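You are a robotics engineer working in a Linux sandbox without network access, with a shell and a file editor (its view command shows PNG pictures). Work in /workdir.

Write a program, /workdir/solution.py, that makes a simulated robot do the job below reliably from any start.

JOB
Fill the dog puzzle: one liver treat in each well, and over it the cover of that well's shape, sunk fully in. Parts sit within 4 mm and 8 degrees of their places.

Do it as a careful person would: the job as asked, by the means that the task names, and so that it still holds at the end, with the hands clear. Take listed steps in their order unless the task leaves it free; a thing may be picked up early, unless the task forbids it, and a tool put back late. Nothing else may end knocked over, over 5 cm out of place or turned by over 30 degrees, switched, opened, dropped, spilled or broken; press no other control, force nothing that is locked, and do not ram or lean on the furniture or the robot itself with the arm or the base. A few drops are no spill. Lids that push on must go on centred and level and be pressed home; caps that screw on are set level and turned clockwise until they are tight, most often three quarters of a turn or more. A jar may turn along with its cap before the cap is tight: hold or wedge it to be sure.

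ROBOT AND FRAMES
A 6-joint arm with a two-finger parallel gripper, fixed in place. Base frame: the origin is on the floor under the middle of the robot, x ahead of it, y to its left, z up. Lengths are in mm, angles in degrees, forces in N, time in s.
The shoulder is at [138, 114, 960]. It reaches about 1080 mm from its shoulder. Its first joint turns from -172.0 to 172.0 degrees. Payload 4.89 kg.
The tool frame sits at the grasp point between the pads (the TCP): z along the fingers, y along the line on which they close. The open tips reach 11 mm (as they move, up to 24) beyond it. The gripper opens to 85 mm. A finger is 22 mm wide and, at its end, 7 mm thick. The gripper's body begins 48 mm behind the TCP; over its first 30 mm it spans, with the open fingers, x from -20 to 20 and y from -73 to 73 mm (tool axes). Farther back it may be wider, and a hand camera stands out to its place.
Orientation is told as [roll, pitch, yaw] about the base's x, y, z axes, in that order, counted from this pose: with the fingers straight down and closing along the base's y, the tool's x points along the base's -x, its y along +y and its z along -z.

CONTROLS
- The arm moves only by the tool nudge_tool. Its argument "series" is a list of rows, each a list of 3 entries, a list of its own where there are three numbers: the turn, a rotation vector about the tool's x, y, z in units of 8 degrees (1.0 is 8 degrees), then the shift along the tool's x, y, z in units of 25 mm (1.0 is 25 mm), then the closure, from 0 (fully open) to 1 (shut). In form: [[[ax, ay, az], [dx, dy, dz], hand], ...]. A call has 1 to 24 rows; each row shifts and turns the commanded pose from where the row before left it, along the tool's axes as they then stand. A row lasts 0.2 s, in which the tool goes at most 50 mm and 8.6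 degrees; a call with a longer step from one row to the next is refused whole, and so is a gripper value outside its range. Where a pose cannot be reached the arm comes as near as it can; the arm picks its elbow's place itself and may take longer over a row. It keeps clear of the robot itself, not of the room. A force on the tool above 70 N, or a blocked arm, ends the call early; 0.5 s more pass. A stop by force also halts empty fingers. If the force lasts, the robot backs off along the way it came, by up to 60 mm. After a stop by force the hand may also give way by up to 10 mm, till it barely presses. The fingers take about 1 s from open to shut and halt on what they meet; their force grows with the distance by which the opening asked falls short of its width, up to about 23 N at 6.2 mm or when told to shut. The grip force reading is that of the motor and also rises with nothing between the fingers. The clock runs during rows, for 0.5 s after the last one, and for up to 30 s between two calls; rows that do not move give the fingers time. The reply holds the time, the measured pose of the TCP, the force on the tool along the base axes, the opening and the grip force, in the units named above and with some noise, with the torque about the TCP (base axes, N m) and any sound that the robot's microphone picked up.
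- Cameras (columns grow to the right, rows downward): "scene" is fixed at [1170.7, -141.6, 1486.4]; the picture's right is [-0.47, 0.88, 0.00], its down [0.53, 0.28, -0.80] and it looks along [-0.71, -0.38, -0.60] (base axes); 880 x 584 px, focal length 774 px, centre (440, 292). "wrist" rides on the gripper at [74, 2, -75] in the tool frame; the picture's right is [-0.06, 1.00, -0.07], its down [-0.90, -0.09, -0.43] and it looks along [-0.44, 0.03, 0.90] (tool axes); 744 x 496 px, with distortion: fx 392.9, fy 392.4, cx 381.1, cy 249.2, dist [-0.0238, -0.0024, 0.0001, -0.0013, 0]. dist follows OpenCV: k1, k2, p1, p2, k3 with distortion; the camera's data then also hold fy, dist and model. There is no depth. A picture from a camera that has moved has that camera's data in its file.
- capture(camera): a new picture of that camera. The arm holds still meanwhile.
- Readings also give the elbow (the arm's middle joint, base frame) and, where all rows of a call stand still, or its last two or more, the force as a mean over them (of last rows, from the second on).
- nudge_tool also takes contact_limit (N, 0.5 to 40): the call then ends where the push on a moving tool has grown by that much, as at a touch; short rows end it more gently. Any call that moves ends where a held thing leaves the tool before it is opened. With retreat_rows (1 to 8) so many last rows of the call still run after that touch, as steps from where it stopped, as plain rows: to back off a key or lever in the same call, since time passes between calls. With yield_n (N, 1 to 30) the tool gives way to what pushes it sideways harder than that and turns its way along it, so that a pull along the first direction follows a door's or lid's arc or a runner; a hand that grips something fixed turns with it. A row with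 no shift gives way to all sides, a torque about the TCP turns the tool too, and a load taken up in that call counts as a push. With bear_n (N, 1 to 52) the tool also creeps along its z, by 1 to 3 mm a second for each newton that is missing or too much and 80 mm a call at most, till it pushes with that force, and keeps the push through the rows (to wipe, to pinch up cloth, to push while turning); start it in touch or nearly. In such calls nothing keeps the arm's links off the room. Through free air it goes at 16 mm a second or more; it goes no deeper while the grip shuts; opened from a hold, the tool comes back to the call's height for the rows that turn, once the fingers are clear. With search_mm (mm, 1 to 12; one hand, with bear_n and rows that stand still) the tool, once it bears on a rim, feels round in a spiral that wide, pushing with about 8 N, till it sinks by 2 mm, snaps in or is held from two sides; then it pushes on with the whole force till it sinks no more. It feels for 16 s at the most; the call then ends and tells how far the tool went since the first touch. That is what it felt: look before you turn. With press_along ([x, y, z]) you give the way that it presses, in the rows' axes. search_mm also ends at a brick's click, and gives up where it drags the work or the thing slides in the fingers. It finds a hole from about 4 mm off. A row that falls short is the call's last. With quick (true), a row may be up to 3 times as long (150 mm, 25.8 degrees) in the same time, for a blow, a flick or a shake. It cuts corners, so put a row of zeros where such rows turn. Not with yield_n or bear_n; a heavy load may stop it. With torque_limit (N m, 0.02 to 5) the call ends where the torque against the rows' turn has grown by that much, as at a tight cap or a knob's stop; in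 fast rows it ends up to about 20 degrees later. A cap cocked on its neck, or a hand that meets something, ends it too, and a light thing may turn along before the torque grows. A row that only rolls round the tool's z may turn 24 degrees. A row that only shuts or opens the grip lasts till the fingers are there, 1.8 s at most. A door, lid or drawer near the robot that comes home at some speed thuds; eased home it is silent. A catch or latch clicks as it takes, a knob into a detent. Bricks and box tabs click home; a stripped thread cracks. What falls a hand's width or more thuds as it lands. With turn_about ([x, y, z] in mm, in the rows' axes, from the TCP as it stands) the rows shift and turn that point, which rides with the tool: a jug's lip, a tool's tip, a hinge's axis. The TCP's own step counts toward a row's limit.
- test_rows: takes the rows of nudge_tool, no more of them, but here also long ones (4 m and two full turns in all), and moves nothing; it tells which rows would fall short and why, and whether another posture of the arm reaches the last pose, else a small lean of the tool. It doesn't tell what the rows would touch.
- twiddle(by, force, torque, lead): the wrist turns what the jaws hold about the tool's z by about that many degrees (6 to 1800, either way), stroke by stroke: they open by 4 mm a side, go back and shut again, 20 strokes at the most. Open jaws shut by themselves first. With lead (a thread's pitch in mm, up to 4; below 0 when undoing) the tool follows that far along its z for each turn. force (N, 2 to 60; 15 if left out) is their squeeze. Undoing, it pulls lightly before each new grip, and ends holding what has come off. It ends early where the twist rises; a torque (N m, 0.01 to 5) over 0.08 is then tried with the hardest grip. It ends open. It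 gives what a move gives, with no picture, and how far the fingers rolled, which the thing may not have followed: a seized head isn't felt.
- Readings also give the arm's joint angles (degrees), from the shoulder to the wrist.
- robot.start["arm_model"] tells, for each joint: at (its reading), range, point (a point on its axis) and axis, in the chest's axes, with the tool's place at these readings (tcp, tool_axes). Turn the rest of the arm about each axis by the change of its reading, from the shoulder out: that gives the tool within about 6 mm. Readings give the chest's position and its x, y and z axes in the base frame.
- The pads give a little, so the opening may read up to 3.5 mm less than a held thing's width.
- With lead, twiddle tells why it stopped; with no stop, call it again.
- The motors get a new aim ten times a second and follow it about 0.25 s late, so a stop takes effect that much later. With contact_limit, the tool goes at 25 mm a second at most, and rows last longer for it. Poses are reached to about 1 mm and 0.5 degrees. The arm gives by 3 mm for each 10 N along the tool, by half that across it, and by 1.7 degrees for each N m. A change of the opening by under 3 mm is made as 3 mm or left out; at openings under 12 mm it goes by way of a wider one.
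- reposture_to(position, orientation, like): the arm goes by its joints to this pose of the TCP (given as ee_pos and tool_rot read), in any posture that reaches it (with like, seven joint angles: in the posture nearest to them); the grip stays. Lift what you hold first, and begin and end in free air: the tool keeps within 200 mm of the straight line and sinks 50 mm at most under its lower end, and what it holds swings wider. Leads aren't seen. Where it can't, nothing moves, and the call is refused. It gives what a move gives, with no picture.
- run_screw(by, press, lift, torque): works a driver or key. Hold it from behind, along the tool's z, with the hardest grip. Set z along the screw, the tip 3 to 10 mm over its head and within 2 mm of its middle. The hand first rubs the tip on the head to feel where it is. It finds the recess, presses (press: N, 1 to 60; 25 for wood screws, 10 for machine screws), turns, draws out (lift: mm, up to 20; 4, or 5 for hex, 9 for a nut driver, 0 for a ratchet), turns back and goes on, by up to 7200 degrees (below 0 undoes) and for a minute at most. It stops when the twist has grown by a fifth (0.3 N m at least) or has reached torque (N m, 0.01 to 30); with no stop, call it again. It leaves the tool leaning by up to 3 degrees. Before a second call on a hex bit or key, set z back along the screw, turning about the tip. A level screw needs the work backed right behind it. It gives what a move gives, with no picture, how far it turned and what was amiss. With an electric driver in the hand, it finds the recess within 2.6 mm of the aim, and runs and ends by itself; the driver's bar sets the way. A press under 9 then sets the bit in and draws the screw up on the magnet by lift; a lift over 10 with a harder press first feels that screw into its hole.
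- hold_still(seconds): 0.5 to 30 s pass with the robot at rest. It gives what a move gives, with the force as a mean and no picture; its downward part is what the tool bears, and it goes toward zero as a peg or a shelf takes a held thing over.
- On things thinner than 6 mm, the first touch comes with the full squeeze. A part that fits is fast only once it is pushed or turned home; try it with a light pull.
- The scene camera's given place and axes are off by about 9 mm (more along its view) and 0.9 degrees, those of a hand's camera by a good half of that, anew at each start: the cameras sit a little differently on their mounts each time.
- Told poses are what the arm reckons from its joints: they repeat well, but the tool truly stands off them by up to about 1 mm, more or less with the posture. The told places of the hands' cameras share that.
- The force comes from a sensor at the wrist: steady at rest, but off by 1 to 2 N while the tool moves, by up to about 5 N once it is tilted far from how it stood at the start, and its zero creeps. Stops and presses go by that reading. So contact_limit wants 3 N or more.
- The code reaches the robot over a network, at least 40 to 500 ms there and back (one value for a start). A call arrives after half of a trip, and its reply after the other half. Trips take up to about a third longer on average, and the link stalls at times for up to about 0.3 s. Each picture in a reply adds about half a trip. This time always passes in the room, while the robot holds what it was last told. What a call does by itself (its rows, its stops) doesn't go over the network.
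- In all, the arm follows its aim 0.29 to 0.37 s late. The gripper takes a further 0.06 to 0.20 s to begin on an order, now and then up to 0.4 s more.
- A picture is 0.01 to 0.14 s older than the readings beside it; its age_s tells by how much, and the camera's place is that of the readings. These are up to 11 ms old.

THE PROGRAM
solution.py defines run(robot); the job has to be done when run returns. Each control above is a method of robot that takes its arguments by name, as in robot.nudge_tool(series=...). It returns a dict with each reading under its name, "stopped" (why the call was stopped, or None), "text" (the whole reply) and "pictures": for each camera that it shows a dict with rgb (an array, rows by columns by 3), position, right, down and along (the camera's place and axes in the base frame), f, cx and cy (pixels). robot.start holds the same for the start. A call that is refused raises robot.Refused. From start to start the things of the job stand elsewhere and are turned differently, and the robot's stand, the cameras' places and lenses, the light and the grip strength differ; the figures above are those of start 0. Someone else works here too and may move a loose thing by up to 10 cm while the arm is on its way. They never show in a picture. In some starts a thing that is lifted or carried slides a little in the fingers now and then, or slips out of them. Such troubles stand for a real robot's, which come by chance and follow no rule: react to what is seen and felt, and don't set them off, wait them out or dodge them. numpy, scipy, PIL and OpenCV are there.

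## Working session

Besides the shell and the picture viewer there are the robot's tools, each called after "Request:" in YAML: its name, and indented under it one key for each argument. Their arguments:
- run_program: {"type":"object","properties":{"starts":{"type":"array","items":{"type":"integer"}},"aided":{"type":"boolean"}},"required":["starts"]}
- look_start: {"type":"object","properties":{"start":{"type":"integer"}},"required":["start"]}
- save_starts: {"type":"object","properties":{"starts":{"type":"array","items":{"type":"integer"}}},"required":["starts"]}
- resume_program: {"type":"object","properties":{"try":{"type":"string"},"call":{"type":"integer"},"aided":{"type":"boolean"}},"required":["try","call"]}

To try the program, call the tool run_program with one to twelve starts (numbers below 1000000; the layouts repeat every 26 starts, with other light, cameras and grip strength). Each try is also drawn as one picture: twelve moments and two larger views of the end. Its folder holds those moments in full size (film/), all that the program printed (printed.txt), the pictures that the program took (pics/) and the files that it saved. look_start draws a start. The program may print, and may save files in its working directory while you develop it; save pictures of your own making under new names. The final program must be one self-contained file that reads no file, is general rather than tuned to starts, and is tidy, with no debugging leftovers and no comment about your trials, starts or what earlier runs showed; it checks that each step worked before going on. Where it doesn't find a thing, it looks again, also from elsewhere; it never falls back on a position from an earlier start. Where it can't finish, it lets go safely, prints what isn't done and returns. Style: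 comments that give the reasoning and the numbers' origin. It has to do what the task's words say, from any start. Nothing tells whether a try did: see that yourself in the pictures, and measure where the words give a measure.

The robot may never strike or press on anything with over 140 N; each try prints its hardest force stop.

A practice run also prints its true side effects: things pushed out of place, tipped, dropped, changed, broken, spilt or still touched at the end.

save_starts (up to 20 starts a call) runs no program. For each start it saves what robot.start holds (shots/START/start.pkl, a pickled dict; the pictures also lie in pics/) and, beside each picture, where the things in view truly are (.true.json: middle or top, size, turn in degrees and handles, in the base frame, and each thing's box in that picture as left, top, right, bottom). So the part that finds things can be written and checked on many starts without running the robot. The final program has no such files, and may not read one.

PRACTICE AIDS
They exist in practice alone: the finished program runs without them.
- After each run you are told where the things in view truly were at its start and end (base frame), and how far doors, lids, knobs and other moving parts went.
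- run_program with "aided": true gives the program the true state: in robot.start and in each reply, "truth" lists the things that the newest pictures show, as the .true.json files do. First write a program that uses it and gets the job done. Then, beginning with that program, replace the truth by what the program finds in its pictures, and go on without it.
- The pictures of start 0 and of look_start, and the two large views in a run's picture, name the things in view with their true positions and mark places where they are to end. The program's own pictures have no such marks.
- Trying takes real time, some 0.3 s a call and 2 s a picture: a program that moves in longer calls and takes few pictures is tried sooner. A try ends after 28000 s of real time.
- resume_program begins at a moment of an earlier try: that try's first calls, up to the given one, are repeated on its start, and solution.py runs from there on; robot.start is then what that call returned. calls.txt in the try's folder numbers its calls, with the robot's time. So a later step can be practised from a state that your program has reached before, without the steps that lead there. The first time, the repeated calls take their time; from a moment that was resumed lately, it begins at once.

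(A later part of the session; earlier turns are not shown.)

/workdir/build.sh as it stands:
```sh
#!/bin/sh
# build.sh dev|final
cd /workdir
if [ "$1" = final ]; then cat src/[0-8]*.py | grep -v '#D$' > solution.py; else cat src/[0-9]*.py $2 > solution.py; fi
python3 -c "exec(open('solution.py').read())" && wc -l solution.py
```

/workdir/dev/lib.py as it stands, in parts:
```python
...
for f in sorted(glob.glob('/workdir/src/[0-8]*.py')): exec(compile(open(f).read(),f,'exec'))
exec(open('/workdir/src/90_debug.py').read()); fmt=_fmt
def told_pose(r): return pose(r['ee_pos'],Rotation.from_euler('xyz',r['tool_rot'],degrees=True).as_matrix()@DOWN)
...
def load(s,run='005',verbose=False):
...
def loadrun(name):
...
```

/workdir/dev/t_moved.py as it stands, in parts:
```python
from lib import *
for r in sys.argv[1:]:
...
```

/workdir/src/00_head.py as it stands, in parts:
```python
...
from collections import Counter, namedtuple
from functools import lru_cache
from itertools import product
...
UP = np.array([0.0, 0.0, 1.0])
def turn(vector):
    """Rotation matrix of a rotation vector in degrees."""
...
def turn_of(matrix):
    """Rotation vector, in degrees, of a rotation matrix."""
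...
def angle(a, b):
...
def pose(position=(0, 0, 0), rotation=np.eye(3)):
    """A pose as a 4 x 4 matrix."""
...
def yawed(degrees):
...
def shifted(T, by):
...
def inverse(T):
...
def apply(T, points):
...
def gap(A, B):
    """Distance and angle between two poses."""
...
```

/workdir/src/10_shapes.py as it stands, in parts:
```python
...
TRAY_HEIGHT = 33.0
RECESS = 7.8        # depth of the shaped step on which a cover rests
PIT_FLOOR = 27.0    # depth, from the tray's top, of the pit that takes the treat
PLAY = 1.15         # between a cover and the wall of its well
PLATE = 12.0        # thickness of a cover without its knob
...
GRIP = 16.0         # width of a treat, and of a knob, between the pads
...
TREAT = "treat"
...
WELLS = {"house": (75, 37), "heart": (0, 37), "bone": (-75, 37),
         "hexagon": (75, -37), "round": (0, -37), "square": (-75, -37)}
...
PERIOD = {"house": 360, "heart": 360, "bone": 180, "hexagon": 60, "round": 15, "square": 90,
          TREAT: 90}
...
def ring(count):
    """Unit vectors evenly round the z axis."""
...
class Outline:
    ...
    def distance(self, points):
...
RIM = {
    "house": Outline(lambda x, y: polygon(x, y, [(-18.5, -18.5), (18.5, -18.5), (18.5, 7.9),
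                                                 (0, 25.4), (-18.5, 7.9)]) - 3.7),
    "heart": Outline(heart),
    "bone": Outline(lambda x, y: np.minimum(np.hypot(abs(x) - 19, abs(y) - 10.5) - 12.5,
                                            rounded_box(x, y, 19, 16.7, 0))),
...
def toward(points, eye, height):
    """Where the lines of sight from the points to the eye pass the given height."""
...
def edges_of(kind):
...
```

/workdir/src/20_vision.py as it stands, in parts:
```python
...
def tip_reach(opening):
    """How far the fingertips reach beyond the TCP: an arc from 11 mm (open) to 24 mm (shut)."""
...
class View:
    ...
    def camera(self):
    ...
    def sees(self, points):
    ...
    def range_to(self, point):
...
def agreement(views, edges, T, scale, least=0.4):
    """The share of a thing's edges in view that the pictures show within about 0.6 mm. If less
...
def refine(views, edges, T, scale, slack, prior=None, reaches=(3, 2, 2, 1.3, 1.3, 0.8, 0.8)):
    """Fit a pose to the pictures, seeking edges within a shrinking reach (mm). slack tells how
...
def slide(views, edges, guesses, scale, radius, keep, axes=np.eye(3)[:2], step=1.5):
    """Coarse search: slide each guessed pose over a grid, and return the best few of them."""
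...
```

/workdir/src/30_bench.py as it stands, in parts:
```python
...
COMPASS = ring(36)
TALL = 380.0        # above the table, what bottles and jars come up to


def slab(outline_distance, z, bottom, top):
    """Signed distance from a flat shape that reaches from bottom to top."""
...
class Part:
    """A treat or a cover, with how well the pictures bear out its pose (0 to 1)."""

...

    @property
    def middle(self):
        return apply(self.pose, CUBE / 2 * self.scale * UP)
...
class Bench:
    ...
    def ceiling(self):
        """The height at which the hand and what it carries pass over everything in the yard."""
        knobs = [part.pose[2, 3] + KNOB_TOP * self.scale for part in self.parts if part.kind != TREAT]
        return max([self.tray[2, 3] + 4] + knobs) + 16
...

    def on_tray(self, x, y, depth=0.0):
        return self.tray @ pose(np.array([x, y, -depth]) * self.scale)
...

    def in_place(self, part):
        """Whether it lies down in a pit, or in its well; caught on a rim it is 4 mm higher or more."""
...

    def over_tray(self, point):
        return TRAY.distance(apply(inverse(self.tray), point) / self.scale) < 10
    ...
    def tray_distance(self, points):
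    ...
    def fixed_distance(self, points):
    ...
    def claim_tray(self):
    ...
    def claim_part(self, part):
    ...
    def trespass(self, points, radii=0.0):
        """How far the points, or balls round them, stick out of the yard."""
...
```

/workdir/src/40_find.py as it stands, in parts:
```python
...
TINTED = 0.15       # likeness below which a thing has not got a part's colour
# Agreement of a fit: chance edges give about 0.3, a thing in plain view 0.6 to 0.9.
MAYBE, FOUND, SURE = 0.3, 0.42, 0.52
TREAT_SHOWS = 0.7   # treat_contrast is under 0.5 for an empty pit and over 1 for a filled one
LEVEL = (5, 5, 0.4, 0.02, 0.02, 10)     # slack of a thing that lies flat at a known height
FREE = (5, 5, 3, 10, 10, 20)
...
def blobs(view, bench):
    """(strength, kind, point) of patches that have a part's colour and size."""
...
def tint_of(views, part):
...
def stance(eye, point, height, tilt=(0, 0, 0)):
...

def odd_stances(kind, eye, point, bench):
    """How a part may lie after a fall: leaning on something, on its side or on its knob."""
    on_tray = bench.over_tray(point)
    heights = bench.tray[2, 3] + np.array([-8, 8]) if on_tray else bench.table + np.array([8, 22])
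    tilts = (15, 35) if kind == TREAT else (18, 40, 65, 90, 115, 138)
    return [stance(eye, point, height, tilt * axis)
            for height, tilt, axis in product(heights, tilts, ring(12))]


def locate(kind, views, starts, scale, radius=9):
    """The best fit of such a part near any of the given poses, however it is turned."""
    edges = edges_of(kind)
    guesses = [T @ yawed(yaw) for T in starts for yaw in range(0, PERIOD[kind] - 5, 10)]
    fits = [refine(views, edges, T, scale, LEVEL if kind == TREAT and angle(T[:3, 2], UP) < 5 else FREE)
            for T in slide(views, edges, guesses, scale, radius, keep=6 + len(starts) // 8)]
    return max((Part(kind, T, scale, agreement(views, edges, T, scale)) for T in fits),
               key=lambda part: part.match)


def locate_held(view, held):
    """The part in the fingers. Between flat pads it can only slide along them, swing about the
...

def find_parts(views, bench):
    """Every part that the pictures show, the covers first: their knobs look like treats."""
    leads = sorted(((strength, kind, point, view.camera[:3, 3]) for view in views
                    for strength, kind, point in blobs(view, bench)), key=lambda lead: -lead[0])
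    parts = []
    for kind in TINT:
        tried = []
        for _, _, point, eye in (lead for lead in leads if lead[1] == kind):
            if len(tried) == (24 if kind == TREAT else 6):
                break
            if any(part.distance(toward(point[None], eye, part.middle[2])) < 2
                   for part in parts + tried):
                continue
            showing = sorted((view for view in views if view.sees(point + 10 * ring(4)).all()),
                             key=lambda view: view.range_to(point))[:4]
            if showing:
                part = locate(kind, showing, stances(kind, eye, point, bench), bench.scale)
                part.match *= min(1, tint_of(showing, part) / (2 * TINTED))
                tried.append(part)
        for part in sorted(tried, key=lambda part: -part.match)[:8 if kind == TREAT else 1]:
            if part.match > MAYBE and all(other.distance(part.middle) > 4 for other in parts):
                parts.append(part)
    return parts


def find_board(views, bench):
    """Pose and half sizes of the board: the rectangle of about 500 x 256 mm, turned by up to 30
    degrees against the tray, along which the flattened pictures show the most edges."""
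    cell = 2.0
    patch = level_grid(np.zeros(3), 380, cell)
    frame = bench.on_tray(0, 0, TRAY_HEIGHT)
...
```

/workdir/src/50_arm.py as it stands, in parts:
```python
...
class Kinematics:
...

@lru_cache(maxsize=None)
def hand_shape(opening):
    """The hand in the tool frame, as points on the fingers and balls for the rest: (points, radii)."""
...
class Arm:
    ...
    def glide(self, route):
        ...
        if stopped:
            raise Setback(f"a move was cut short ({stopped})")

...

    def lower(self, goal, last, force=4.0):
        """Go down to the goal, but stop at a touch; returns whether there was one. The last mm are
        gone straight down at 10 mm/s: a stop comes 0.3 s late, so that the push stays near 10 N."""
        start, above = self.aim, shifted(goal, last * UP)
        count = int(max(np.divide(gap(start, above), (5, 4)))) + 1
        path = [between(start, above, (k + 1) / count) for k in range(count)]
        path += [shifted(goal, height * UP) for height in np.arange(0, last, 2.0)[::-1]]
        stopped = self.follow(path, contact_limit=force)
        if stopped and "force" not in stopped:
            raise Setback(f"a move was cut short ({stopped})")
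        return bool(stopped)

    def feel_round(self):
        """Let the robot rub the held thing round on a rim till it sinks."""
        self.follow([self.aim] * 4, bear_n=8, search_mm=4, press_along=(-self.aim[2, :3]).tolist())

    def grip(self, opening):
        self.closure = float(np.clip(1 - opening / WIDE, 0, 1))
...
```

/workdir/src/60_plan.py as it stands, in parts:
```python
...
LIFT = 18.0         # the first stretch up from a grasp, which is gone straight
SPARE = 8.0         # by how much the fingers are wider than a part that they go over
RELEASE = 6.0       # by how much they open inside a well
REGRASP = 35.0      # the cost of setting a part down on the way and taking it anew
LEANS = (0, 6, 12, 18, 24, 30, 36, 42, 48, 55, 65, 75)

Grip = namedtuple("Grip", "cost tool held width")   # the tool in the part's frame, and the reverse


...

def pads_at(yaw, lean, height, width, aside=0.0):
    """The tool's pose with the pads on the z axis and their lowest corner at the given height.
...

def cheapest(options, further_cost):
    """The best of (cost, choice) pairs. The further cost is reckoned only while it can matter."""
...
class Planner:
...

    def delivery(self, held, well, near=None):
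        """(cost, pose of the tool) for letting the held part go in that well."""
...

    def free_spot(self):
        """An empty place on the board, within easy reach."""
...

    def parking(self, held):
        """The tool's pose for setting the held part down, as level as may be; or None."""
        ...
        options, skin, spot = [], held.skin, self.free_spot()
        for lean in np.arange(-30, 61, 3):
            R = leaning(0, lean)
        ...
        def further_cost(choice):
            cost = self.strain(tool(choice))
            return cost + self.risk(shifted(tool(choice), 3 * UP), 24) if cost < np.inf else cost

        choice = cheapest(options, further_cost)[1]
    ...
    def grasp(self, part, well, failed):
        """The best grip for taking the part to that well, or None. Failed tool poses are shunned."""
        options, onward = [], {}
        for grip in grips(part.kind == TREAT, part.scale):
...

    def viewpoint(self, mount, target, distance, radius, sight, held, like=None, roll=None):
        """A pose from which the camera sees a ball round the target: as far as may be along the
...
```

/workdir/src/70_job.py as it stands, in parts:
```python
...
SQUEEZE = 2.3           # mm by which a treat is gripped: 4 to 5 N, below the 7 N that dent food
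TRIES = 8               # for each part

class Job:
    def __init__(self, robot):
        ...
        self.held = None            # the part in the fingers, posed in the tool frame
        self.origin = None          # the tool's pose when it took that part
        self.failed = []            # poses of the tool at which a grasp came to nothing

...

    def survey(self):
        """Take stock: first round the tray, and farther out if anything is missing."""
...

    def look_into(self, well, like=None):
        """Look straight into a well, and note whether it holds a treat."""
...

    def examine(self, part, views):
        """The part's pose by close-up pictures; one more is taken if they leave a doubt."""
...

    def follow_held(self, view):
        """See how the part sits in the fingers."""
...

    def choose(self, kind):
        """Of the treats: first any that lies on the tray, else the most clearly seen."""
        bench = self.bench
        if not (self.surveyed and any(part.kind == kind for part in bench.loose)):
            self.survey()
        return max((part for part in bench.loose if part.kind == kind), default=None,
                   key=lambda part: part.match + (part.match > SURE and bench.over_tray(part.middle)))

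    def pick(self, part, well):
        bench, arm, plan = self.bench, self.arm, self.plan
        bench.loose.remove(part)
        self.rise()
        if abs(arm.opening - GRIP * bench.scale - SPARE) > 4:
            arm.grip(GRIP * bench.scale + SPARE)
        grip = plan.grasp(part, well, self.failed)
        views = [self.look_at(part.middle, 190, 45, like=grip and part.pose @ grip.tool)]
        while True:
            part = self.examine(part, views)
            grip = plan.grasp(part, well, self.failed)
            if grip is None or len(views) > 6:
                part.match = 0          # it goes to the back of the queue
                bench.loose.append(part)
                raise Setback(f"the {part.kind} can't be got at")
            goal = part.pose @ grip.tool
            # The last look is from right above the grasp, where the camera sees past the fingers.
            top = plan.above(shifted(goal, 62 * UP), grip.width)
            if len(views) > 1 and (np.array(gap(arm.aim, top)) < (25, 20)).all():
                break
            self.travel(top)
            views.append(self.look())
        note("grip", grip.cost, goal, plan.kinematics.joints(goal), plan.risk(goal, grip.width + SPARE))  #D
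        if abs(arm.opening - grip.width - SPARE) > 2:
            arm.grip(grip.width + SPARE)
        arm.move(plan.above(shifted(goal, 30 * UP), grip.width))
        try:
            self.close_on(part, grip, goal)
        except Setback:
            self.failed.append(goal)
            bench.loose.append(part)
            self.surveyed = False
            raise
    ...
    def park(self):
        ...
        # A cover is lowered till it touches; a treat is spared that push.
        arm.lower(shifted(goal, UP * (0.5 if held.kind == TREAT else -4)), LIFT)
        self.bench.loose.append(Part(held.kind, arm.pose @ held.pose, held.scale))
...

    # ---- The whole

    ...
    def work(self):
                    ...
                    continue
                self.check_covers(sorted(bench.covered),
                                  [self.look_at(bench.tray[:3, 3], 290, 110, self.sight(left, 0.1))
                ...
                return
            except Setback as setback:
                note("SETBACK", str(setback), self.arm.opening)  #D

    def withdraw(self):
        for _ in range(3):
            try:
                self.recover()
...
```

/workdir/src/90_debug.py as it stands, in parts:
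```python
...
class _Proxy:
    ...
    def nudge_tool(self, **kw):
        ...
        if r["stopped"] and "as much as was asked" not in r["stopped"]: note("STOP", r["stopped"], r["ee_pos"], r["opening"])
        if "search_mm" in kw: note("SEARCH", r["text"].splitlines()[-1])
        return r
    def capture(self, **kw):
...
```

```bash
cd /workdir && cp -r src /tmp/src_ctx3 && python3 - <<'E'
import re
def sub(f,a,b):
    s=open('src/'+f).read(); assert s.count(a)==1,(f,a,s.count(a)); open('src/'+f,'w').write(s.replace(a,b))
def cut(f,a,b,new):
    s=open('src/'+f).read(); i=s.index(a); j=s.index(b,i) if b else len(s); open('src/'+f,'w').write(s[:i]+new+s[j:])
open('dev/ed.py','w').write('''def sub(f,a,b):
    s=open('/workdir/src/'+f).read(); assert s.count(a)==1,(f,a,s.count(a)); open('/workdir/src/'+f,'w').write(s.replace(a,b))
def cut(f,a,b,new):
    s=open('/workdir/src/'+f).read(); i=s.index(a); j=s.index(b,i) if b else len(s); open('/workdir/src/'+f,'w').write(s[:i]+new+s[j:])
''')
sub('10_shapes.py','PIT_FLOOR = 27.0 ','PIT_FLOOR = 28.0 ')
sub('00_head.py','from functools import lru_cache','from functools import cached_property, lru_cache')
# ---- bench
sub('30_bench.py','''TALL = 380.0        # above the table, what bottles and jars come up to
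''','''TALL = 380.0        # above the table, what bottles and jars come up to
# Agreement of a fit: chance edges give about 0.3, a thing in plain view 0.6 to 0.9.
MAYBE, FOUND, SURE = 0.3, 0.42, 0.52
''')
sub('40_find.py','''# Agreement of a fit: chance edges give about 0.3, a thing in plain view 0.6 to 0.9.
MAYBE, FOUND, SURE = 0.3, 0.42, 0.52
''','')
sub('30_bench.py','''    @property
    def skin(self):''','''    @cached_property
    def skin(self):''')
cut('30_bench.py','        knobs = [part.pose','    def on_tray','''        return max([self.tray[2, 3] + 4] + [part.skin[:, 2].max() for part in self.parts]) + 16

    @property
    def parts(self):
        return ([part for part in self.loose if part.match > FOUND]
                + [self.seat(name, name) for name in self.covered])

''')
cut('30_bench.py','    def in_place','    def over_tray','''    def well_of(self, part):
        """The well in which the part lies as it should, or None. A cover caught on the rim is
        tilted by 9 degrees or 4 mm high at least; a treat on top of another is 16 mm high."""
        aside, high, tilt = (6, 8, 30) if part.kind == TREAT else (3.5, 2.5, 5)
        for well in WELLS if part.kind == TREAT else [part.kind]:
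            off = inverse(self.seat(part.kind, well).pose) @ part.pose
            if np.hypot(*off[:2, 3]) < aside and abs(off[2, 3]) < high and angle(off[:3, 2], UP) < tilt:
                return well
        return None

    def doubt(self, part):
        """What speaks against a fit that floats or sinks in: one picture tells heights poorly."""
        if self.board is None:
            return 0.0
        return np.clip(0.015 * (abs(self.fixed_distance(part.skin).min()) - 2), 0, 0.1)

''')
# ---- find
cut('40_find.py','def odd_stances','def locate_held','''def odd_stances(kind, eye, point, bench):
    """How a part may lie after a fall: on or against another, on its side or on its knob."""
    on_tray = bench.over_tray(point)
    heights = bench.tray[2, 3] + np.array([-8, 8]) if on_tray else bench.table + np.array([10, 23])
    tilts = (15, 35) if kind == TREAT else (20, 42, 65, 90, 115, 137, 158)
    turns = [tilt * axis for tilt in tilts for axis in ring(12)] + [(0, 0, 0), (180, 0, 0)]
    return [stance(eye, point, height, tilt) for height, tilt in product(heights, turns)]


def locate(kind, views, starts, bench, radius=9, step=1.5):
    """The best fit of such a part near any of the given poses, however it is turned."""
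    edges, scale = edges_of(kind), bench.scale
    guesses = [T @ yawed(yaw) for T in starts for yaw in range(0, PERIOD[kind], 15)]
    fits = [refine(views, edges, T, scale, LEVEL if kind == TREAT and abs(T[2, 2]) > 0.99 else FREE)
            for T in slide(views, edges, guesses, scale, radius, 6 + len(starts) // 8, step=step)]
    return max((Part(kind, T, scale, agreement(views, edges, T, scale)) for T in fits),
               key=lambda part: part.match - bench.doubt(part))


''')
sub('40_find.py','''    turns = [tilt * axis for tilt in tilts for axis in ring(12)] + [(0, 0, 0), (180, 0, 0)]
''','''    turns = [tilt * axis for tilt in tilts for axis in ring(12)] + [(0, 0, 0)]
    turns += [] if kind == TREAT else [(180, 0, 0)]
''')
sub('40_find.py','abs(T[2, 2]) > 0.99','T[2, 2] > 0.99')
cut('40_find.py','def find_parts','def find_board','''def find_parts(views, bench):
    """The loose parts that the pictures show, the covers first: their knobs look like treats.
    A cover that fits nowhere may lie askew, so its likeliest places are kept for a closer look."""
    leads = sorted(((strength, kind, point, view.camera[:3, 3]) for view in views
                    for strength, kind, point in blobs(view, bench)), key=lambda lead: -lead[0])
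    parts, known = [], [bench.seat(name, name) for name in bench.covered]
    for kind in (kind for kind in TINT if kind not in bench.covered):
        tried = []
        for _, _, point, eye in (lead for lead in leads if lead[1] == kind):
            if len(tried) == (24 if kind == TREAT else 6):
                break
            if any(part.distance(toward(point[None], eye, part.middle[2])) < 2
                   for part in known + tried):
                continue
            showing = sorted((view for view in views if view.sees(point + 10 * ring(4)).all()),
                             key=lambda view: view.range_to(point))[:4]
            if showing:
                part = locate(kind, showing, stances(kind, eye, point, bench), bench)
                part.match *= min(1, tint_of(showing, part) / (2 * TINTED))
                tried.append(part)
        sure = any(part.match > SURE for part in tried)
        count, least = (10, MAYBE) if kind == TREAT else (1, SURE) if sure else (4, MAYBE / 3)
        for part in sorted(tried, key=lambda part: -part.match)[:count]:
            if part.match > least and all(other.distance(part.middle) > 4 for other in known):
                parts.append(part)
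                known += [part] if part.match > FOUND else []
    return parts


''')
# ---- arm
cut('50_arm.py','    def lower','    def grip(self','''    def lower(self, goal, last, force=4.0):
        """Go to the goal, but stop at a touch; returns whether there was one. From goal + last it
        goes straight, at 10 mm/s: a stop comes 0.3 s late, and so the push stays under 10 N."""
        start, above = self.aim, shifted(goal, last)
        count, slow = int(max(np.divide(gap(start, above), (5, 4)))) + 1, int(np.linalg.norm(last) / 2)
        path = [between(start, above, (k + 1) / count) for k in range(count)]
        path += [between(above, goal, (k + 1) / slow) for k in range(slow)]
        stopped = self.follow(path, contact_limit=force)
        if stopped and "force" not in stopped:
            raise Setback(f"a move was cut short ({stopped})")
        return bool(stopped)

    def press(self, **options):
        """Bear down with 6 N, which the grip on a knob holds even if one edge takes it all."""
        self.follow([self.aim] * 8, bear_n=6, press_along=(-self.aim[2, :3]).tolist(), **options)

''')
# ---- plan
sub('60_plan.py','RELEASE = 6.0       # by how much they open inside a well','RELEASE = 1.5       # the same when they let a treat go: so close, they guide it as it falls')
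sub('60_plan.py','''Grip = namedtuple("Grip", "cost tool held width")   # the tool in the part's frame, and the reverse
''','''# A way to take a part: the tool in the part's frame, and the width that the fingers have to go
# over; the part in the tool's frame once it is held, and its width between the pads then.
Grip = namedtuple("Grip", "cost tool span held width")
''')
cut('60_plan.py','@lru_cache(maxsize=None)\ndef grips','def cheapest','''def treat_grips(scale):
    """By its upper half, so that it can be let down into the pit. Next to an edge also off its
    middle, by less, or askew. The pads turn it square from 12 degrees, but not from 30."""
    for lean, yaw, aside, askew, higher in product(LEANS, range(0, 360, 90), (0, 4, -4, 7, -7),
                                                   (0, 12, -12, 36, -36, 45), (0, 2)):
        span = GRIP * scale * abs(turn(askew * UP)[0]).sum()
        width, kept = (span, askew) if abs(askew) > 12 else (GRIP * scale, 0)
        height = 0.48 * GRIP * scale - 4.5 * min(1, abs(lean) / 35) + higher
        tool = pads_at(yaw, lean, height, width, aside)
        yield Grip(lean_cost(lean) + aside ** 2 / 2 + 0.9 * abs(askew) + 8 * higher,
                   yawed(askew) @ tool, span, inverse(yawed(kept) @ tool), width)


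def knob_grips(scale):
    """By the knob, down to just over the plate."""
    for lean, yaw in product(LEANS, range(0, 360, 10)):
        tool = pads_at(yaw, lean, PLATE * scale + 2.5, GRIP * scale)
        yield Grip(lean_cost(lean), tool, GRIP * scale, inverse(tool), GRIP * scale)


def plate_grips(kind, scale):
    """Across the plate, for turning over a cover that has fallen on its knob. The hand can lean
    by 60 degrees when it sets it down, and from another 65 the cover falls flat by itself."""
    rim = (RIM[kind].points - PLAY * RIM[kind].normals) * scale
    for yaw in range(0, 360, 5):
        along, across, _ = (rim @ leaning(yaw, 0)).T
        ends = [along[side * across > (side * across).max() - 0.5] for side in (1, -1)]
        low, high = max(end.min() for end in ends), min(end.max() for end in ends)
        skew, width = max(0, low - high), np.ptp(across)
        if skew < width / 4:        # the pads bear nearly opposite each other
            middle = leaning(yaw, 0) @ [low + high, across.max() + across.min(), -PLATE * scale] / 2
            for lean, depth in product(range(0, 181, 6), (14, 8)):
                tool = pose(middle, leaning(yaw, lean)) @ pose((depth + skew / 2 - tip_reach(width)) * UP)
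                cost = 60 + skew - depth + 0.3 * lean + 1.5 * np.clip(lean - 108, 0, 20)
                yield Grip(cost, tool, width + 2, inverse(tool), width)


@lru_cache(maxsize=None)
def grips(kind, scale):
    return list(treat_grips(scale) if kind == TREAT else [*knob_grips(scale), *plate_grips(kind, scale)])


''')
sub('60_plan.py','LEANS = (0, 6, 12, 18, 24, 30, 36, 42, 48, 55, 65, 75)','LEANS = (-75, -65, -55, *range(-48, 49, 6), 55, 65, 75)')
sub('60_plan.py','def pads_at','''def lean_cost(lean):
    """With the camera side down, the camera sees less and comes near things."""
    return 0.5 * lean if lean > 0 else -0.8 * lean


def pads_at''')
cut('60_plan.py','    def delivery','    def free_spot','''    def delivery(self, held, width, well, near=None):
        """(cost, pose of the tool) for letting the held part go in that well."""
        seat = self.bench.seat(held.kind, well).pose
        options = []
        for yaw in range(0, 360, PERIOD[held.kind]):
            T, drop = seat @ yawed(yaw) @ inverse(held.pose), 0
            if near is not None and gap(T, near)[1] > 40:
                continue
            if held.kind == TREAT:
                # The fingers don't fit into the pit, but mostly into the step above it.
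                drops = np.arange(6.0, 34.0)
                tips = apply(T, hand_shape(round(width + RELEASE))[0])
                tips = tips[tips[:, 2] < tips[:, 2].min() + 12]
                free = self.bench.tray_distance(tips + drops[:, None, None] * UP).min(1) > 1.2
                drop = drops[np.argmax(free)]
                T = shifted(T, drop * UP)
            change = 0 if near is None else gap(T, near)[1]
            options.append((self.strain(T) + 0.7 * max(0, drop - 13) + 0.2 * change, T))
        return cheapest(options,
                        lambda T: self.risk(shifted(T, UP * 10 * (held.kind == TREAT)), width + SPARE))

''')
sub('60_plan.py','np.arange(-30, 61, 3)','np.arange(-30, 70, 3)')
sub('60_plan.py','''            cost = self.strain(tool(choice))
            return cost + self.risk(shifted(tool(choice), 3 * UP), 24) if cost < np.inf else cost
''','''            T = tool(choice)
            cost = self.strain(T)
            return cost if cost == np.inf else cost + self.risk(shifted(T, 2 * UP), self.arm.opening + SPARE)
''')
cut('60_plan.py','        options, onward = [], {}','    def viewpoint','''        onward = {}

        def further_cost(grip):
            T, key = part.pose @ grip.tool, grip.held.tobytes()
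            cost = self.strain(T) if T[2, 2] < -0.3 else np.inf
            if cost < np.inf:
                cost += self.risk(T, grip.span + SPARE)
            if cost == np.inf:
                return cost
            if key not in onward:
                onward[key] = self.delivery(Part(part.kind, grip.held, part.scale), grip.width, well)[0]
            return (cost + min(onward[key], REGRASP)
                    + sum(40 * np.less(gap(T, other), (12, 25)).all() for other in failed))

        return cheapest([(grip.cost, grip) for grip in grips(part.kind, part.scale)], further_cost)[1]

''')
# ---- job
sub('70_job.py','TRIES = 8               # for each part','TRIES = 12              # for each part')
sub('70_job.py','''        self.origin = None          # the tool's pose when it took that part
''','''        self.width = None           # its width between the pads
        self.origin = None          # the tool's pose when it took that part
''')
cut('70_job.py','    def survey','    def look_into','''    def survey(self, wide):
        """Take stock of the loose parts round the tray, and if asked also farther out."""
        bench = self.bench
        spots = [(-210, 110), (-210, -120), (0, -160), (210, -120), (210, 110), (0, 100)]
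        views = [self.look_at(bench.on_tray(x, y, TRAY_HEIGHT)[:3, 3], 360, 150) for x, y in spots]
        self.follow_tray(views)
        bench.board = find_board(views, bench) or bench.board
        if wide:
            views += [self.look_at(bench.on_tray(x, y, TRAY_HEIGHT)[:3, 3], 360, 150)
                      for x, y in ring(8)[:, :2] * [400, 290]]
        bench.loose = [part for part in find_parts(views, bench)
                       if part.kind != TREAT or not bench.well_of(part)]
        if self.origin is None:     # where a part falls to later on, there need not be room
            for part in bench.loose:
                if part.match > SURE:
                    bench.claim_part(part)
        note("survey", wide, bench.board, *[(p.kind[:3], p.match, truth(p.kind, p.pose, p.scale)[5:]) for p in bench.loose])  #D
        keep("survey", count=len(views), tray=bench.tray, board=bench.board, covered=set(bench.covered))  #D
        self.surveyed = True

''')
cut('70_job.py','    def examine','    def follow_held','''    def setbacks_at(self, part):
        return sum(np.linalg.norm((apply(T, 20 * UP) - part.middle)[:2]) < 16 for T in self.failed)

    def examine(self, part, views):
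        """The part's pose by close-up pictures; one more is taken if they leave a doubt."""
        bench, kind = self.bench, part.kind
        eye, point = views[-1].camera[:3, 3], part.middle
        usual = stances(kind, eye, point, bench) + [part.pose]
        fit = locate(kind, views, usual, bench)
        doubtful = fit.match < SURE or (len(views) == 1 and self.setbacks_at(part))
        if doubtful and tint_of(views[-1:], part) > TINTED:
            views.append(self.look_at(point, 200, 50, self.sight(0.45 * (-1) ** len(views), 0.2)))
            fit = locate(kind, views, usual, bench, radius=15)
            odd = locate(kind, views, odd_stances(kind, eye, point, bench), bench, radius=18, step=2)
            note("odd", fit.match, odd.match, odd.pose)  #D
            fit = odd if odd.match > fit.match + 0.05 else fit
        newest = agreement(views[-1:], edges_of(kind), fit.pose, fit.scale)
        note("part", kind, fit.match, newest, tint_of(views[-1:], fit), fit.pose, truth(kind, fit.pose, fit.scale))  #D
        keep("part", kind=kind, count=len(views), pose=fit.pose, before=part.pose)  #D
        if min(fit.match, newest + 0.08) < FOUND or tint_of(views[-1:], fit) < TINTED:
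            self.surveyed &= part.match < SURE
            raise Setback(f"the {kind} is not where it seemed to be")
        return fit

''')
cut('70_job.py','    def choose','    def park','''    def choose(self, kind):
        """Of the treats: first any that lies on the tray, and last those that are hard to get at."""
        bench = self.bench
        if not (self.surveyed and any(part.kind == kind for part in bench.loose)):
            self.survey(wide=self.surveyed)
            treats = sum(part.kind == TREAT and part.match > SURE for part in bench.loose)
            if kind == TREAT and treats + len(bench.filled) < len(WELLS):
                for well in WELLS:      # one may have fallen into a pit
                    if well not in bench.filled:
                        self.look_into(well)

        def merit(part):
            room = bench.fixed_distance(part.middle + 24 * ring(12)).min() > 0
            bonus = (part.match > SURE) * (0.2 + 0.2 * room + 0.5 * bench.over_tray(part.middle))
            return part.match + bonus - 0.4 * self.setbacks_at(part)

        return max((part for part in bench.loose if part.kind == kind), key=merit, default=None)

    def pick(self, part, well):
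        bench, arm, plan = self.bench, self.arm, self.plan
        self.rise()
        if abs(arm.opening - GRIP * bench.scale - SPARE) > 3:
            arm.grip(GRIP * bench.scale + SPARE)
        bench.loose.remove(part)
        grip = plan.grasp(part, well, self.failed)
        views = [self.look_at(part.middle, 190, 45, like=grip and part.pose @ grip.tool)]
        while True:
            part = self.examine(part, views)
            if len(views) > 1 and bench.well_of(part):
                (bench.filled if part.kind == TREAT else bench.covered).add(bench.well_of(part))
                raise Setback(f"the {part.kind} already lies in a well")
            grip = plan.grasp(part, well, self.failed)
            if grip is None and len(views) == 1:
                views.append(self.look_at(part.middle, 200, 50, self.sight(0.45, 0.2)))
                continue
            if grip is None or len(views) > 6:
                self.failed.append(pose(part.middle))
                bench.loose.append(part)
                raise Setback(f"the {part.kind} can't be got at")
            goal = part.pose @ grip.tool
            # The last look is from just behind the grasp, where the camera sees past the fingers.
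            top = plan.above(goal @ pose(-62 * UP), grip.span)
            if len(views) > 1 and np.less(gap(arm.aim, top), (25, 20)).all():
                break
            self.travel(top)
            views.append(self.look())
        note("grip", grip.cost, grip.width, goal, plan.kinematics.joints(goal), plan.risk(goal, grip.span + SPARE))  #D
        try:
            self.close_on(part, grip)
        except Setback:
            self.failed.append(goal)
            bench.loose.append(part)
            self.surveyed = False
            raise
        self.held, self.width, self.origin = Part(part.kind, grip.held, part.scale), grip.width, goal
        self.rise()

    def close_on(self, part, grip):
        """The fingers come along their own length, so they pass only where there is room for them."""
        arm, goal = self.arm, part.pose @ grip.tool
        if abs(arm.opening - grip.span - SPARE) > 2:
            arm.grip(grip.span + SPARE)
        if arm.lower(goal, -LIFT * goal[:3, 2]) and gap(arm.pose, goal)[0] > 2:
            raise Setback(f"the fingers met something above the {part.kind}")
        note("at", arm.pose[:3, 3] - goal[:3, 3], turn_of(arm.pose[:3, :3] @ goal[:3, :3].T))  #D
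        arm.grip(grip.width - SQUEEZE if part.kind == TREAT else 0)
        note("shut", arm.opening - grip.width, arm.reading["gripper_force"], arm.reading["ft_force"])  #D
        if not (arm.gripping and 0.7 * grip.width < arm.opening < grip.width + 2.5):
            arm.grip(max(arm.opening, grip.span) + SPARE)
            raise Setback(f"the fingers missed the {part.kind}")

    def let_go(self, spare):
        self.arm.grip(self.width + spare)
        note("open", self.arm.opening - self.width, self.arm.reading["gripper_force"])  #D
        if self.arm.opening < self.width + spare / 2:
            self.arm.grip(self.width + spare + 3)
        self.held = None
        self.rise(at_least=60)

''')
cut('70_job.py','        arm.lower(shifted(goal, UP * (0.5','    # ---- The whole','''        arm.lower(shifted(goal, UP * (0.5 if held.kind == TREAT else -4)), LIFT * UP)
        part = Part(held.kind, arm.pose @ held.pose, held.scale)
        self.bench.loose.append(part)
        self.surveyed &= angle(part.pose[:3, 2], UP) < 20       # else it tips over to somewhere
        self.let_go(SPARE)

    # ---- Filling a well

    def hover(self, well):
        """Bring the held part over the well; returns the tool's pose for letting it go."""
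        cost, goal = self.plan.delivery(self.held, self.width, well)
        note("deliver", well, cost, goal)  #D
        if cost > REGRASP + 5:
            raise Setback("the well can't be reached with this grip")
        views = [self.look_into(well, like=goal)]
        if (well in self.bench.filled) == (self.held.kind == TREAT):
            self.surveyed = False
            raise Setback("the well is not as it was left")
        self.travel(self.plan.above(goal, self.arm.opening, self.held))
        self.follow_tray([self.look()] + views)
        goal = self.plan.delivery(self.held, self.width, well, near=goal)[1]
        if goal is None:
            raise Setback("the well can't be reached with this grip")
        return goal

    def drop_treat(self, well):
        bench, arm = self.bench, self.arm
        goal = self.hover(well)
        # The pit is 20 mm deep: a treat that is stopped less than 16 mm up has entered it.
        if arm.lower(goal, 16 * UP) and gap(arm.pose, goal)[0] > 2:
            if (arm.pose @ self.held.pose - bench.seat(TREAT, well).pose)[2, 3] > 16 * bench.scale:
                raise Setback("the treat met something above its pit")
        note("drop", inverse(bench.seat(TREAT, well).pose) @ arm.pose @ self.held.pose)  #D
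        self.let_go(RELEASE)
        self.look()  #D
        self.look_into(well, like=arm.aim)
        note("result", truth(TREAT, bench.seat(TREAT, well).pose, bench.scale))  #D
        keep("after", well=well, tray=bench.tray, kind=TREAT)  #D
        if well not in bench.filled:
            self.surveyed = False
            raise Setback("the treat is not in its pit")

    def sink_cover(self, well):
        """Lower the cover till it rests on the step. If it catches on the rim, aim anew; if it
        does so again, bear on it, and at last rub it round till it sinks."""
        bench, arm = self.bench, self.arm
        for aids in ([], [{}, {"search_mm": 3}]):
            goal = self.hover(well)
            arm.lower(shifted(goal, -5 * UP), 16 * UP, force=5)
            note("sink", inverse(bench.seat(well, well).pose) @ arm.pose @ self.held.pose, arm.reading["ft_force"])  #D
            for aid in aids:
                if arm.pose[2, 3] - goal[2, 3] > SUNK:
                    arm.press(**aid)
                    note("pressed", aid, inverse(bench.seat(well, well).pose) @ arm.pose @ self.held.pose, arm.reading["ft_force"])  #D
            if arm.pose[2, 3] - goal[2, 3] < SUNK:
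                break
        else:
            raise Setback("the cover caught on the rim")
        bench.covered.add(well)
        self.let_go(SPARE)
        keep("after", well=well, tray=bench.tray, kind=well)  #D
        self.check_covers([well], [self.look()])

    def check_covers(self, wells, views):
        """See that these covers are sunk in; where in doubt, by two close looks from the sides."""
        bench = self.bench

        def cover_in(well, views):
            seat = bench.seat(well, well).pose
            fit = locate(well, views, [seat, shifted(seat, RECESS * UP)], bench, radius=6)
            note("check", well, len(views), fit.match, inverse(seat) @ fit.pose, truth(well, seat, bench.scale))  #D
            return fit.match > FOUND and bench.well_of(fit)

        for well in wells:
            if not cover_in(well, views):
                close = [self.look_at(bench.on_tray(*WELLS[well])[:3, 3], 210, 60, self.sight(left, 0.1))
                         for left in (0.5, -0.5)]
                self.follow_tray(close)
                if not cover_in(well, close):
                    bench.covered.discard(well)
                    self.surveyed = False
                    raise Setback(f"the {well} cover is not sunk in")

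''')
sub('70_job.py','TRIES = 12 ','SUNK = 3.5              # mm; after a touch the hand backs off by up to 2.5, and the rim is at 7.8\nTRIES = 12 ')
cut('70_job.py','                self.check_covers(sorted','    def withdraw','''                views = [self.look_at(bench.tray[:3, 3], 290, 110, self.sight(left, 0.1))
                         for left in (0.4, -0.4)]
                self.follow_tray(views)
                self.check_covers(sorted(bench.covered), views)
                return
            except Setback as setback:
                print(f"Setback: {setback}.")
                note("SETBACK", str(setback), self.arm.opening)  #D

''')
sub('70_job.py','''                return
            except Setback as setback:
                note("SETBACK", str(setback), self.arm.opening)  #D


def run''','''                return
            except Setback as setback:
                print(f"Setback: {setback}.")


def run''')
s=open('src/50_arm.py').read().replace('''f"a move was cut short ({stopped})"''','''stopped.split(";")[0]'''); open('src/50_arm.py','w').write(s)
sub('90_debug.py','''        if "search_mm" in kw: note("SEARCH", r["text"].splitlines()[-1])
''','')
E
./build.sh dev; cd dev; cat > t_odd.py <<'E'
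from lib import *
K,b,get=loadrun('010_start6'); b.board=[k for k in K if k['tag']=='survey'][1]['board']; b.covered={'house'}
V=[get(n)[1] for n in range(93,99)]; t=time.time()
P=find_parts(V,b); print(time.time()-t); _S['truth']=[t for k in K if k['tag']=='pic' and 93<=k['n']<99 for t in k['truth']]
for p in P: print(p.kind,round(p.match,2),fmt(p.pose),b.well_of(p),truth(p.kind,p.pose,b.scale))
p=[p for p in P if p.kind=='heart'][0]; sh=[v for v in V if v.sees(p.middle[None]).all()][:2]; t=time.time()
o=locate('heart',sh,odd_stances('heart',sh[0].camera[:3,3],p.middle,b),b,18,2); print(time.time()-t,o.match,fmt(o.pose),angle(o.pose[:3,2],UP),truth('heart',o.pose,b.scale))
d=pickle.load(open('/workdir/shots/6/start.pkl','rb'))
class R: start=d
arm=Arm(R); pl=Planner(arm,b); b.claim_tray(); b.loose=[q for q in P if q.kind!='heart' and q.kind!=TREAT]
for q in b.loose: b.claim_part(q)
t=time.time(); g=pl.grasp(o,'heart',[]); print(time.time()-t,g and (g.cost,g.width,fmt(o.pose@g.tool),angle(g.tool[:3,2],-UP),pl.risk(o.pose@g.tool,g.span+8)))
arm.reading=dict(d,opening=g.width); h=Part('heart',g.held,b.scale); t=time.time(); T=pl.parking(h); print(time.time()-t,fmt(T),angle((T@h.pose)[:3,2],UP),pl.kinematics.joints(T))
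t=time.time(); print(len(grips(TREAT,b.scale)),time.time()-t)
B=b.board[0]
for yaw in (0,10,20,30,45):
  for dist in (0.5,4):
    q=Part(TREAT,B@pose([0,-b.board[1][1]-dist-8*b.scale*abs(turn(yaw*UP)[0]).sum(),-12])@yawed(yaw),b.scale); t=time.time(); g=pl.grasp(q,'round',[]); print(yaw,dist,round(time.time()-t,1),g and fmt((g.cost,g.width,q.pose@g.tool,pl.risk(q.pose@g.tool,g.span+8))))
g=min(grips(TREAT,b.scale),key=lambda g:g.cost)
for w in WELLS: c,T=pl.delivery(Part(TREAT,g.held,b.scale),g.width,w); print(w,round(c,1),T is not None and (T@g.held-b.seat(TREAT,w).pose)[2,3].round(1))
E
sed -i 's/^from lib import \*/from lib import *; from lib import _S/' t_odd.py; python3 t_odd.py
```

```text
1758 solution.py
6.560318470001221
heart 0.28 <850.6 -583.4 763.9 y-134.2 t22.5> None TRUE [-5.40 3.70 -7.60] dy-180 t137
heart 0.13 <223.8 -988.5 764.8 y19.1 t23.8> None TRUE [628.10 402.60 -8.30] dy27 t137
heart 0.11 <202.6 -876.6 754.9 y60.1 t1.2> None TRUE [643.30 294.50 1.00] dy-14 t137
bone 0.72 <299.3 -493.3 761.8 y-4.7 t13.8> None TRUE [1.20 -0.60 -1.50] dy-0 t14
hexagon 0.54 <737.8 -448.1 764.7 y21.2 t18.9> None TRUE [0.80 -1.10 -1.00] dy-0 t20
round 0.77 <243.1 -615.1 756.5 y0.9 t0.4> None TRUE [-0.20 -0.90 -1.60] dy0 t0
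square 0.52 <810.5 -657.1 764.6 y45.0 t18.8> None TRUE [-0.50 -1.70 -0.90] dy-2 t17
5.518148422241211 0.4515181823839187 <856.1 -590.7 781.2 y45.3 t40.1> 139.92278898855943 TRUE [0.20 -1.00 1.90] dy1 t137
0.3977963924407959 (np.float64(82.6), np.float64(58.943926578110606), '<852.8 -587.4 779.4 y134.0 t38.0>', np.float64(101.99999999997564), np.float64(107.44578109499955))
0.09634041786193848 <332.6 -567.8 787.3 y-20.0 t63.0> 39.00000000014153 [-97.53  48.17 121.23 192.38  29.54 115.97]
5520 0.2783505916595459
0 0.5 0.3 [11.00 17.24 <525.6 -474.2 787.7 y98.3 t6.0> 2.67]
0 4 0.2 [3.00 17.24 <525.7 -474.7 787.7 y98.3 t6.0> 5.88]
10 0.5 0.6 [21.80 17.24 <525.5 -472.9 787.7 y96.3 t6.0> 0.48]
10 4 0.2 [11.00 17.24 <524.4 -469.5 787.7 y108.3 t6.0> 0.00]
20 0.5 0.7 [21.80 17.24 <524.8 -471.9 787.7 y106.3 t6.0> 6.17]
20 4 0.3 [11.00 17.24 <523.7 -468.7 787.7 y118.3 t6.0> 6.68]
30 0.5 1.4 [38.30 17.24 <522.8 -468.7 787.7 y116.3 t6.0> 5.18]
30 4 0.4 [21.80 17.24 <523.7 -468.0 787.7 y116.3 t6.0> 2.08]
45 0.5 1.9 [48.50 24.39 <525.0 -470.0 787.1 y-81.7 t0.0> 0.00]
45 4 1.8 [40.40 24.09 <525.1 -466.5 787.2 y-90.7 t0.0> 0.00]
house inf False
heart 2.9 17.0
bone 7.7 24.0
hexagon 1.6 15.0
round 1.6 15.0
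square 2.0 15.0
```

```bash
cd /workdir && python3 - <<'E'
exec(open('dev/ed.py').read())
sub('60_plan.py','''            return (cost + min(onward[key], REGRASP)
''','''            return (cost + min(onward[key], REGRASP)
                    + 1.5 * self.bench.trespass(*self.body(T @ pose(-STANDOFF * UP), grip.span))
''')
sub('60_plan.py','SPARE = 8.0 ','STANDOFF = 62.0     # from so far behind a grasp, the camera sees the part past the fingers\nSPARE = 8.0 ')
sub('70_job.py','''            # The last look is from just behind the grasp, where the camera sees past the fingers.
            top = plan.above(goal @ pose(-62 * UP), grip.span)''','''            top = plan.above(goal @ pose(-STANDOFF * UP), grip.span)''')
E
./build.sh dev; cd dev; python3 t_odd.py | sed -n 9,10p; python3 - <<'E'
import json
for t in json.load(open('/workdir/shots/6/pics/000_scene.true.json'))['things']:
    if 'cover' not in t['name'] and 'treat' not in t['name']: print(t['name'],t['centre'],t['size'])
E
```

```text
1759 solution.py
5.3803205490112305 0.4515181823839187 <856.1 -590.7 781.2 y45.3 t40.1> 139.92278898855943 TRUE [0.20 -1.00 1.90] dy1 t137
0.3920629024505615 (np.float64(82.6), np.float64(58.943926578110606), '<852.8 -587.4 779.4 y134.0 t38.0>', np.float64(101.99999999997564), np.float64(107.44578109499955))
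dog puzzle [537.0, -650.0, 785.0] [258.0, 172.0, 35.0]
orange half [160.0, -684.0, 780.0] [67.0, 67.0, 32.0]
fruit plate [143.0, -717.0, 765.0] [194.0, 194.0, 20.0]
```

Request:
run_program:
  starts: [3,6]
  aided: true

```text
start 3: the program ran to its end; ended at 545 s after 243 calls; force stops 0; side effects: none; picture: runs/011_start3/film.png
truly, at the start (base frame, mm): dog puzzle middle [594.0, -575.0, 788.0], turned -160.0 degrees; liver treat middle [796.0, -467.0, 779.0], turned 153.0 degrees; liver treat middle [525.0, -416.0, 767.0], turned 71.0 degrees; liver treat middle [484.0, -485.0, 779.0], turned -164.0 degrees; liver treat middle [560.0, -462.0, 779.0], turned -111.0 degrees; liver treat middle [613.0, -397.0, 767.0], turned 129.0 degrees; liver treat middle [418.0, -434.0, 767.0], turned -6.0 degrees; bone cover middle [288.0, -494.0, 782.0], turned -99.0 degrees; heart cover middle [715.0, -331.0, 774.0], turned -88.0 degrees; house cover middle [381.0, -669.0, 786.0], turned -112.0 degrees; square cover middle [384.0, -561.0, 786.0], turned -55.0 degrees; round cover middle [824.0, -604.0, 786.0], turned 122.0 degrees; hexagon cover middle [758.0, -425.0, 786.0], turned -79.0 degrees; orange half middle [223.0, -664.0, 785.0], turned -67.0 degrees; orange half middle [163.0, -689.0, 785.0], turned -67.0 degrees; fruit plate middle [200.0, -694.0, 769.0], turned -67.0 degrees
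truly, at the end (base frame, mm): dog puzzle middle [594.0, -575.0, 788.0], turned -160.0 degrees; bone cover middle [677.0, -584.0, 812.0], turned 20.0 degrees; heart cover middle [606.0, -608.0, 812.0], turned -160.0 degrees; house cover middle [537.0, -638.0, 812.0], turned -161.0 degrees; square cover middle [653.0, -515.0, 812.0], turned -70.0 degrees; round cover middle [582.0, -540.0, 812.0], turned 114.0 degrees; hexagon cover middle [511.0, -566.0, 812.0], turned -101.0 degrees; orange half middle [223.0, -664.0, 785.0], turned -67.0 degrees; orange half middle [163.0, -689.0, 785.0], turned -67.0 degrees; fruit plate middle [200.0, -694.0, 769.0], turned -67.0 degrees; orange half middle [215.0, -729.0, 785.0], turned -67.0 degrees
truly, parts that move: wire bail turns from 0 (shut) to 115 (open) degrees: 0 at the start, 0 to 0 on the way, 0 at the end
Done: each well holds a treat and is closed by its cover.

start 6: the program ran to its end; ended at 594 s after 312 calls; force stops 0; side effects: none; picture: runs/011_start6/film.png
truly, at the start (base frame, mm): dog puzzle middle [537.0, -650.0, 785.0], turned -162.0 degrees; liver treat middle [651.0, -484.0, 775.0], turned 61.0 degrees; liver treat middle [347.0, -662.0, 775.0], turned 177.0 degrees; liver treat middle [527.0, -469.0, 763.0], turned -122.0 degrees; liver treat middle [543.0, -533.0, 775.0], turned -149.0 degrees; liver treat middle [392.0, -493.0, 763.0], turned -179.0 degrees; liver treat middle [542.0, -492.0, 775.0], turned 126.0 degrees; bone cover middle [300.0, -490.0, 776.0], turned 175.0 degrees; heart cover middle [787.0, -574.0, 783.0], turned 146.0 degrees; house cover middle [323.0, -715.0, 783.0], turned 34.0 degrees; square cover middle [815.0, -657.0, 779.0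], turned 133.0 degrees; round cover middle [280.0, -655.0, 777.0], turned 161.0 degrees; hexagon cover middle [738.0, -444.0, 779.0], turned 81.0 degrees; orange half middle [160.0, -684.0, 780.0], turned -57.0 degrees; treat board middle [546.0, -617.0, 761.0], turned -172.0 degrees; fruit plate middle [143.0, -717.0, 765.0], turned -58.0 degrees
truly, at the end (base frame, mm): dog puzzle middle [538.0, -650.0, 785.0], turned -163.0 degrees; bone cover middle [626.0, -664.0, 810.0], turned -163.0 degrees; heart cover middle [550.0, -686.0, 810.0], turned -162.0 degrees; house cover middle [474.0, -715.0, 810.0], turned -163.0 degrees; square cover middle [603.0, -587.0, 810.0], turned 108.0 degrees; round cover middle [525.0, -612.0, 810.0], turned -177.0 degrees; hexagon cover middle [449.0, -635.0, 810.0], turned 17.0 degrees; orange half middle [160.0, -684.0, 780.0], turned -57.0 degrees; treat board middle [546.0, -617.0, 761.0], turned -172.0 degrees; fruit plate middle [143.0, -717.0, 765.0], turned -58.0 degrees
truly, parts that move: wire bail turns from 0 (shut) to 115 (open) degrees: 0 at the start, 0 to 0 on the way, 0 at the end
Setback: the house is not where it seemed to be.
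Setback: the bone doesn't show in the fingers.
Setback: the cover caught on the rim.
Done: each well holds a treat and is closed by its cover.
```

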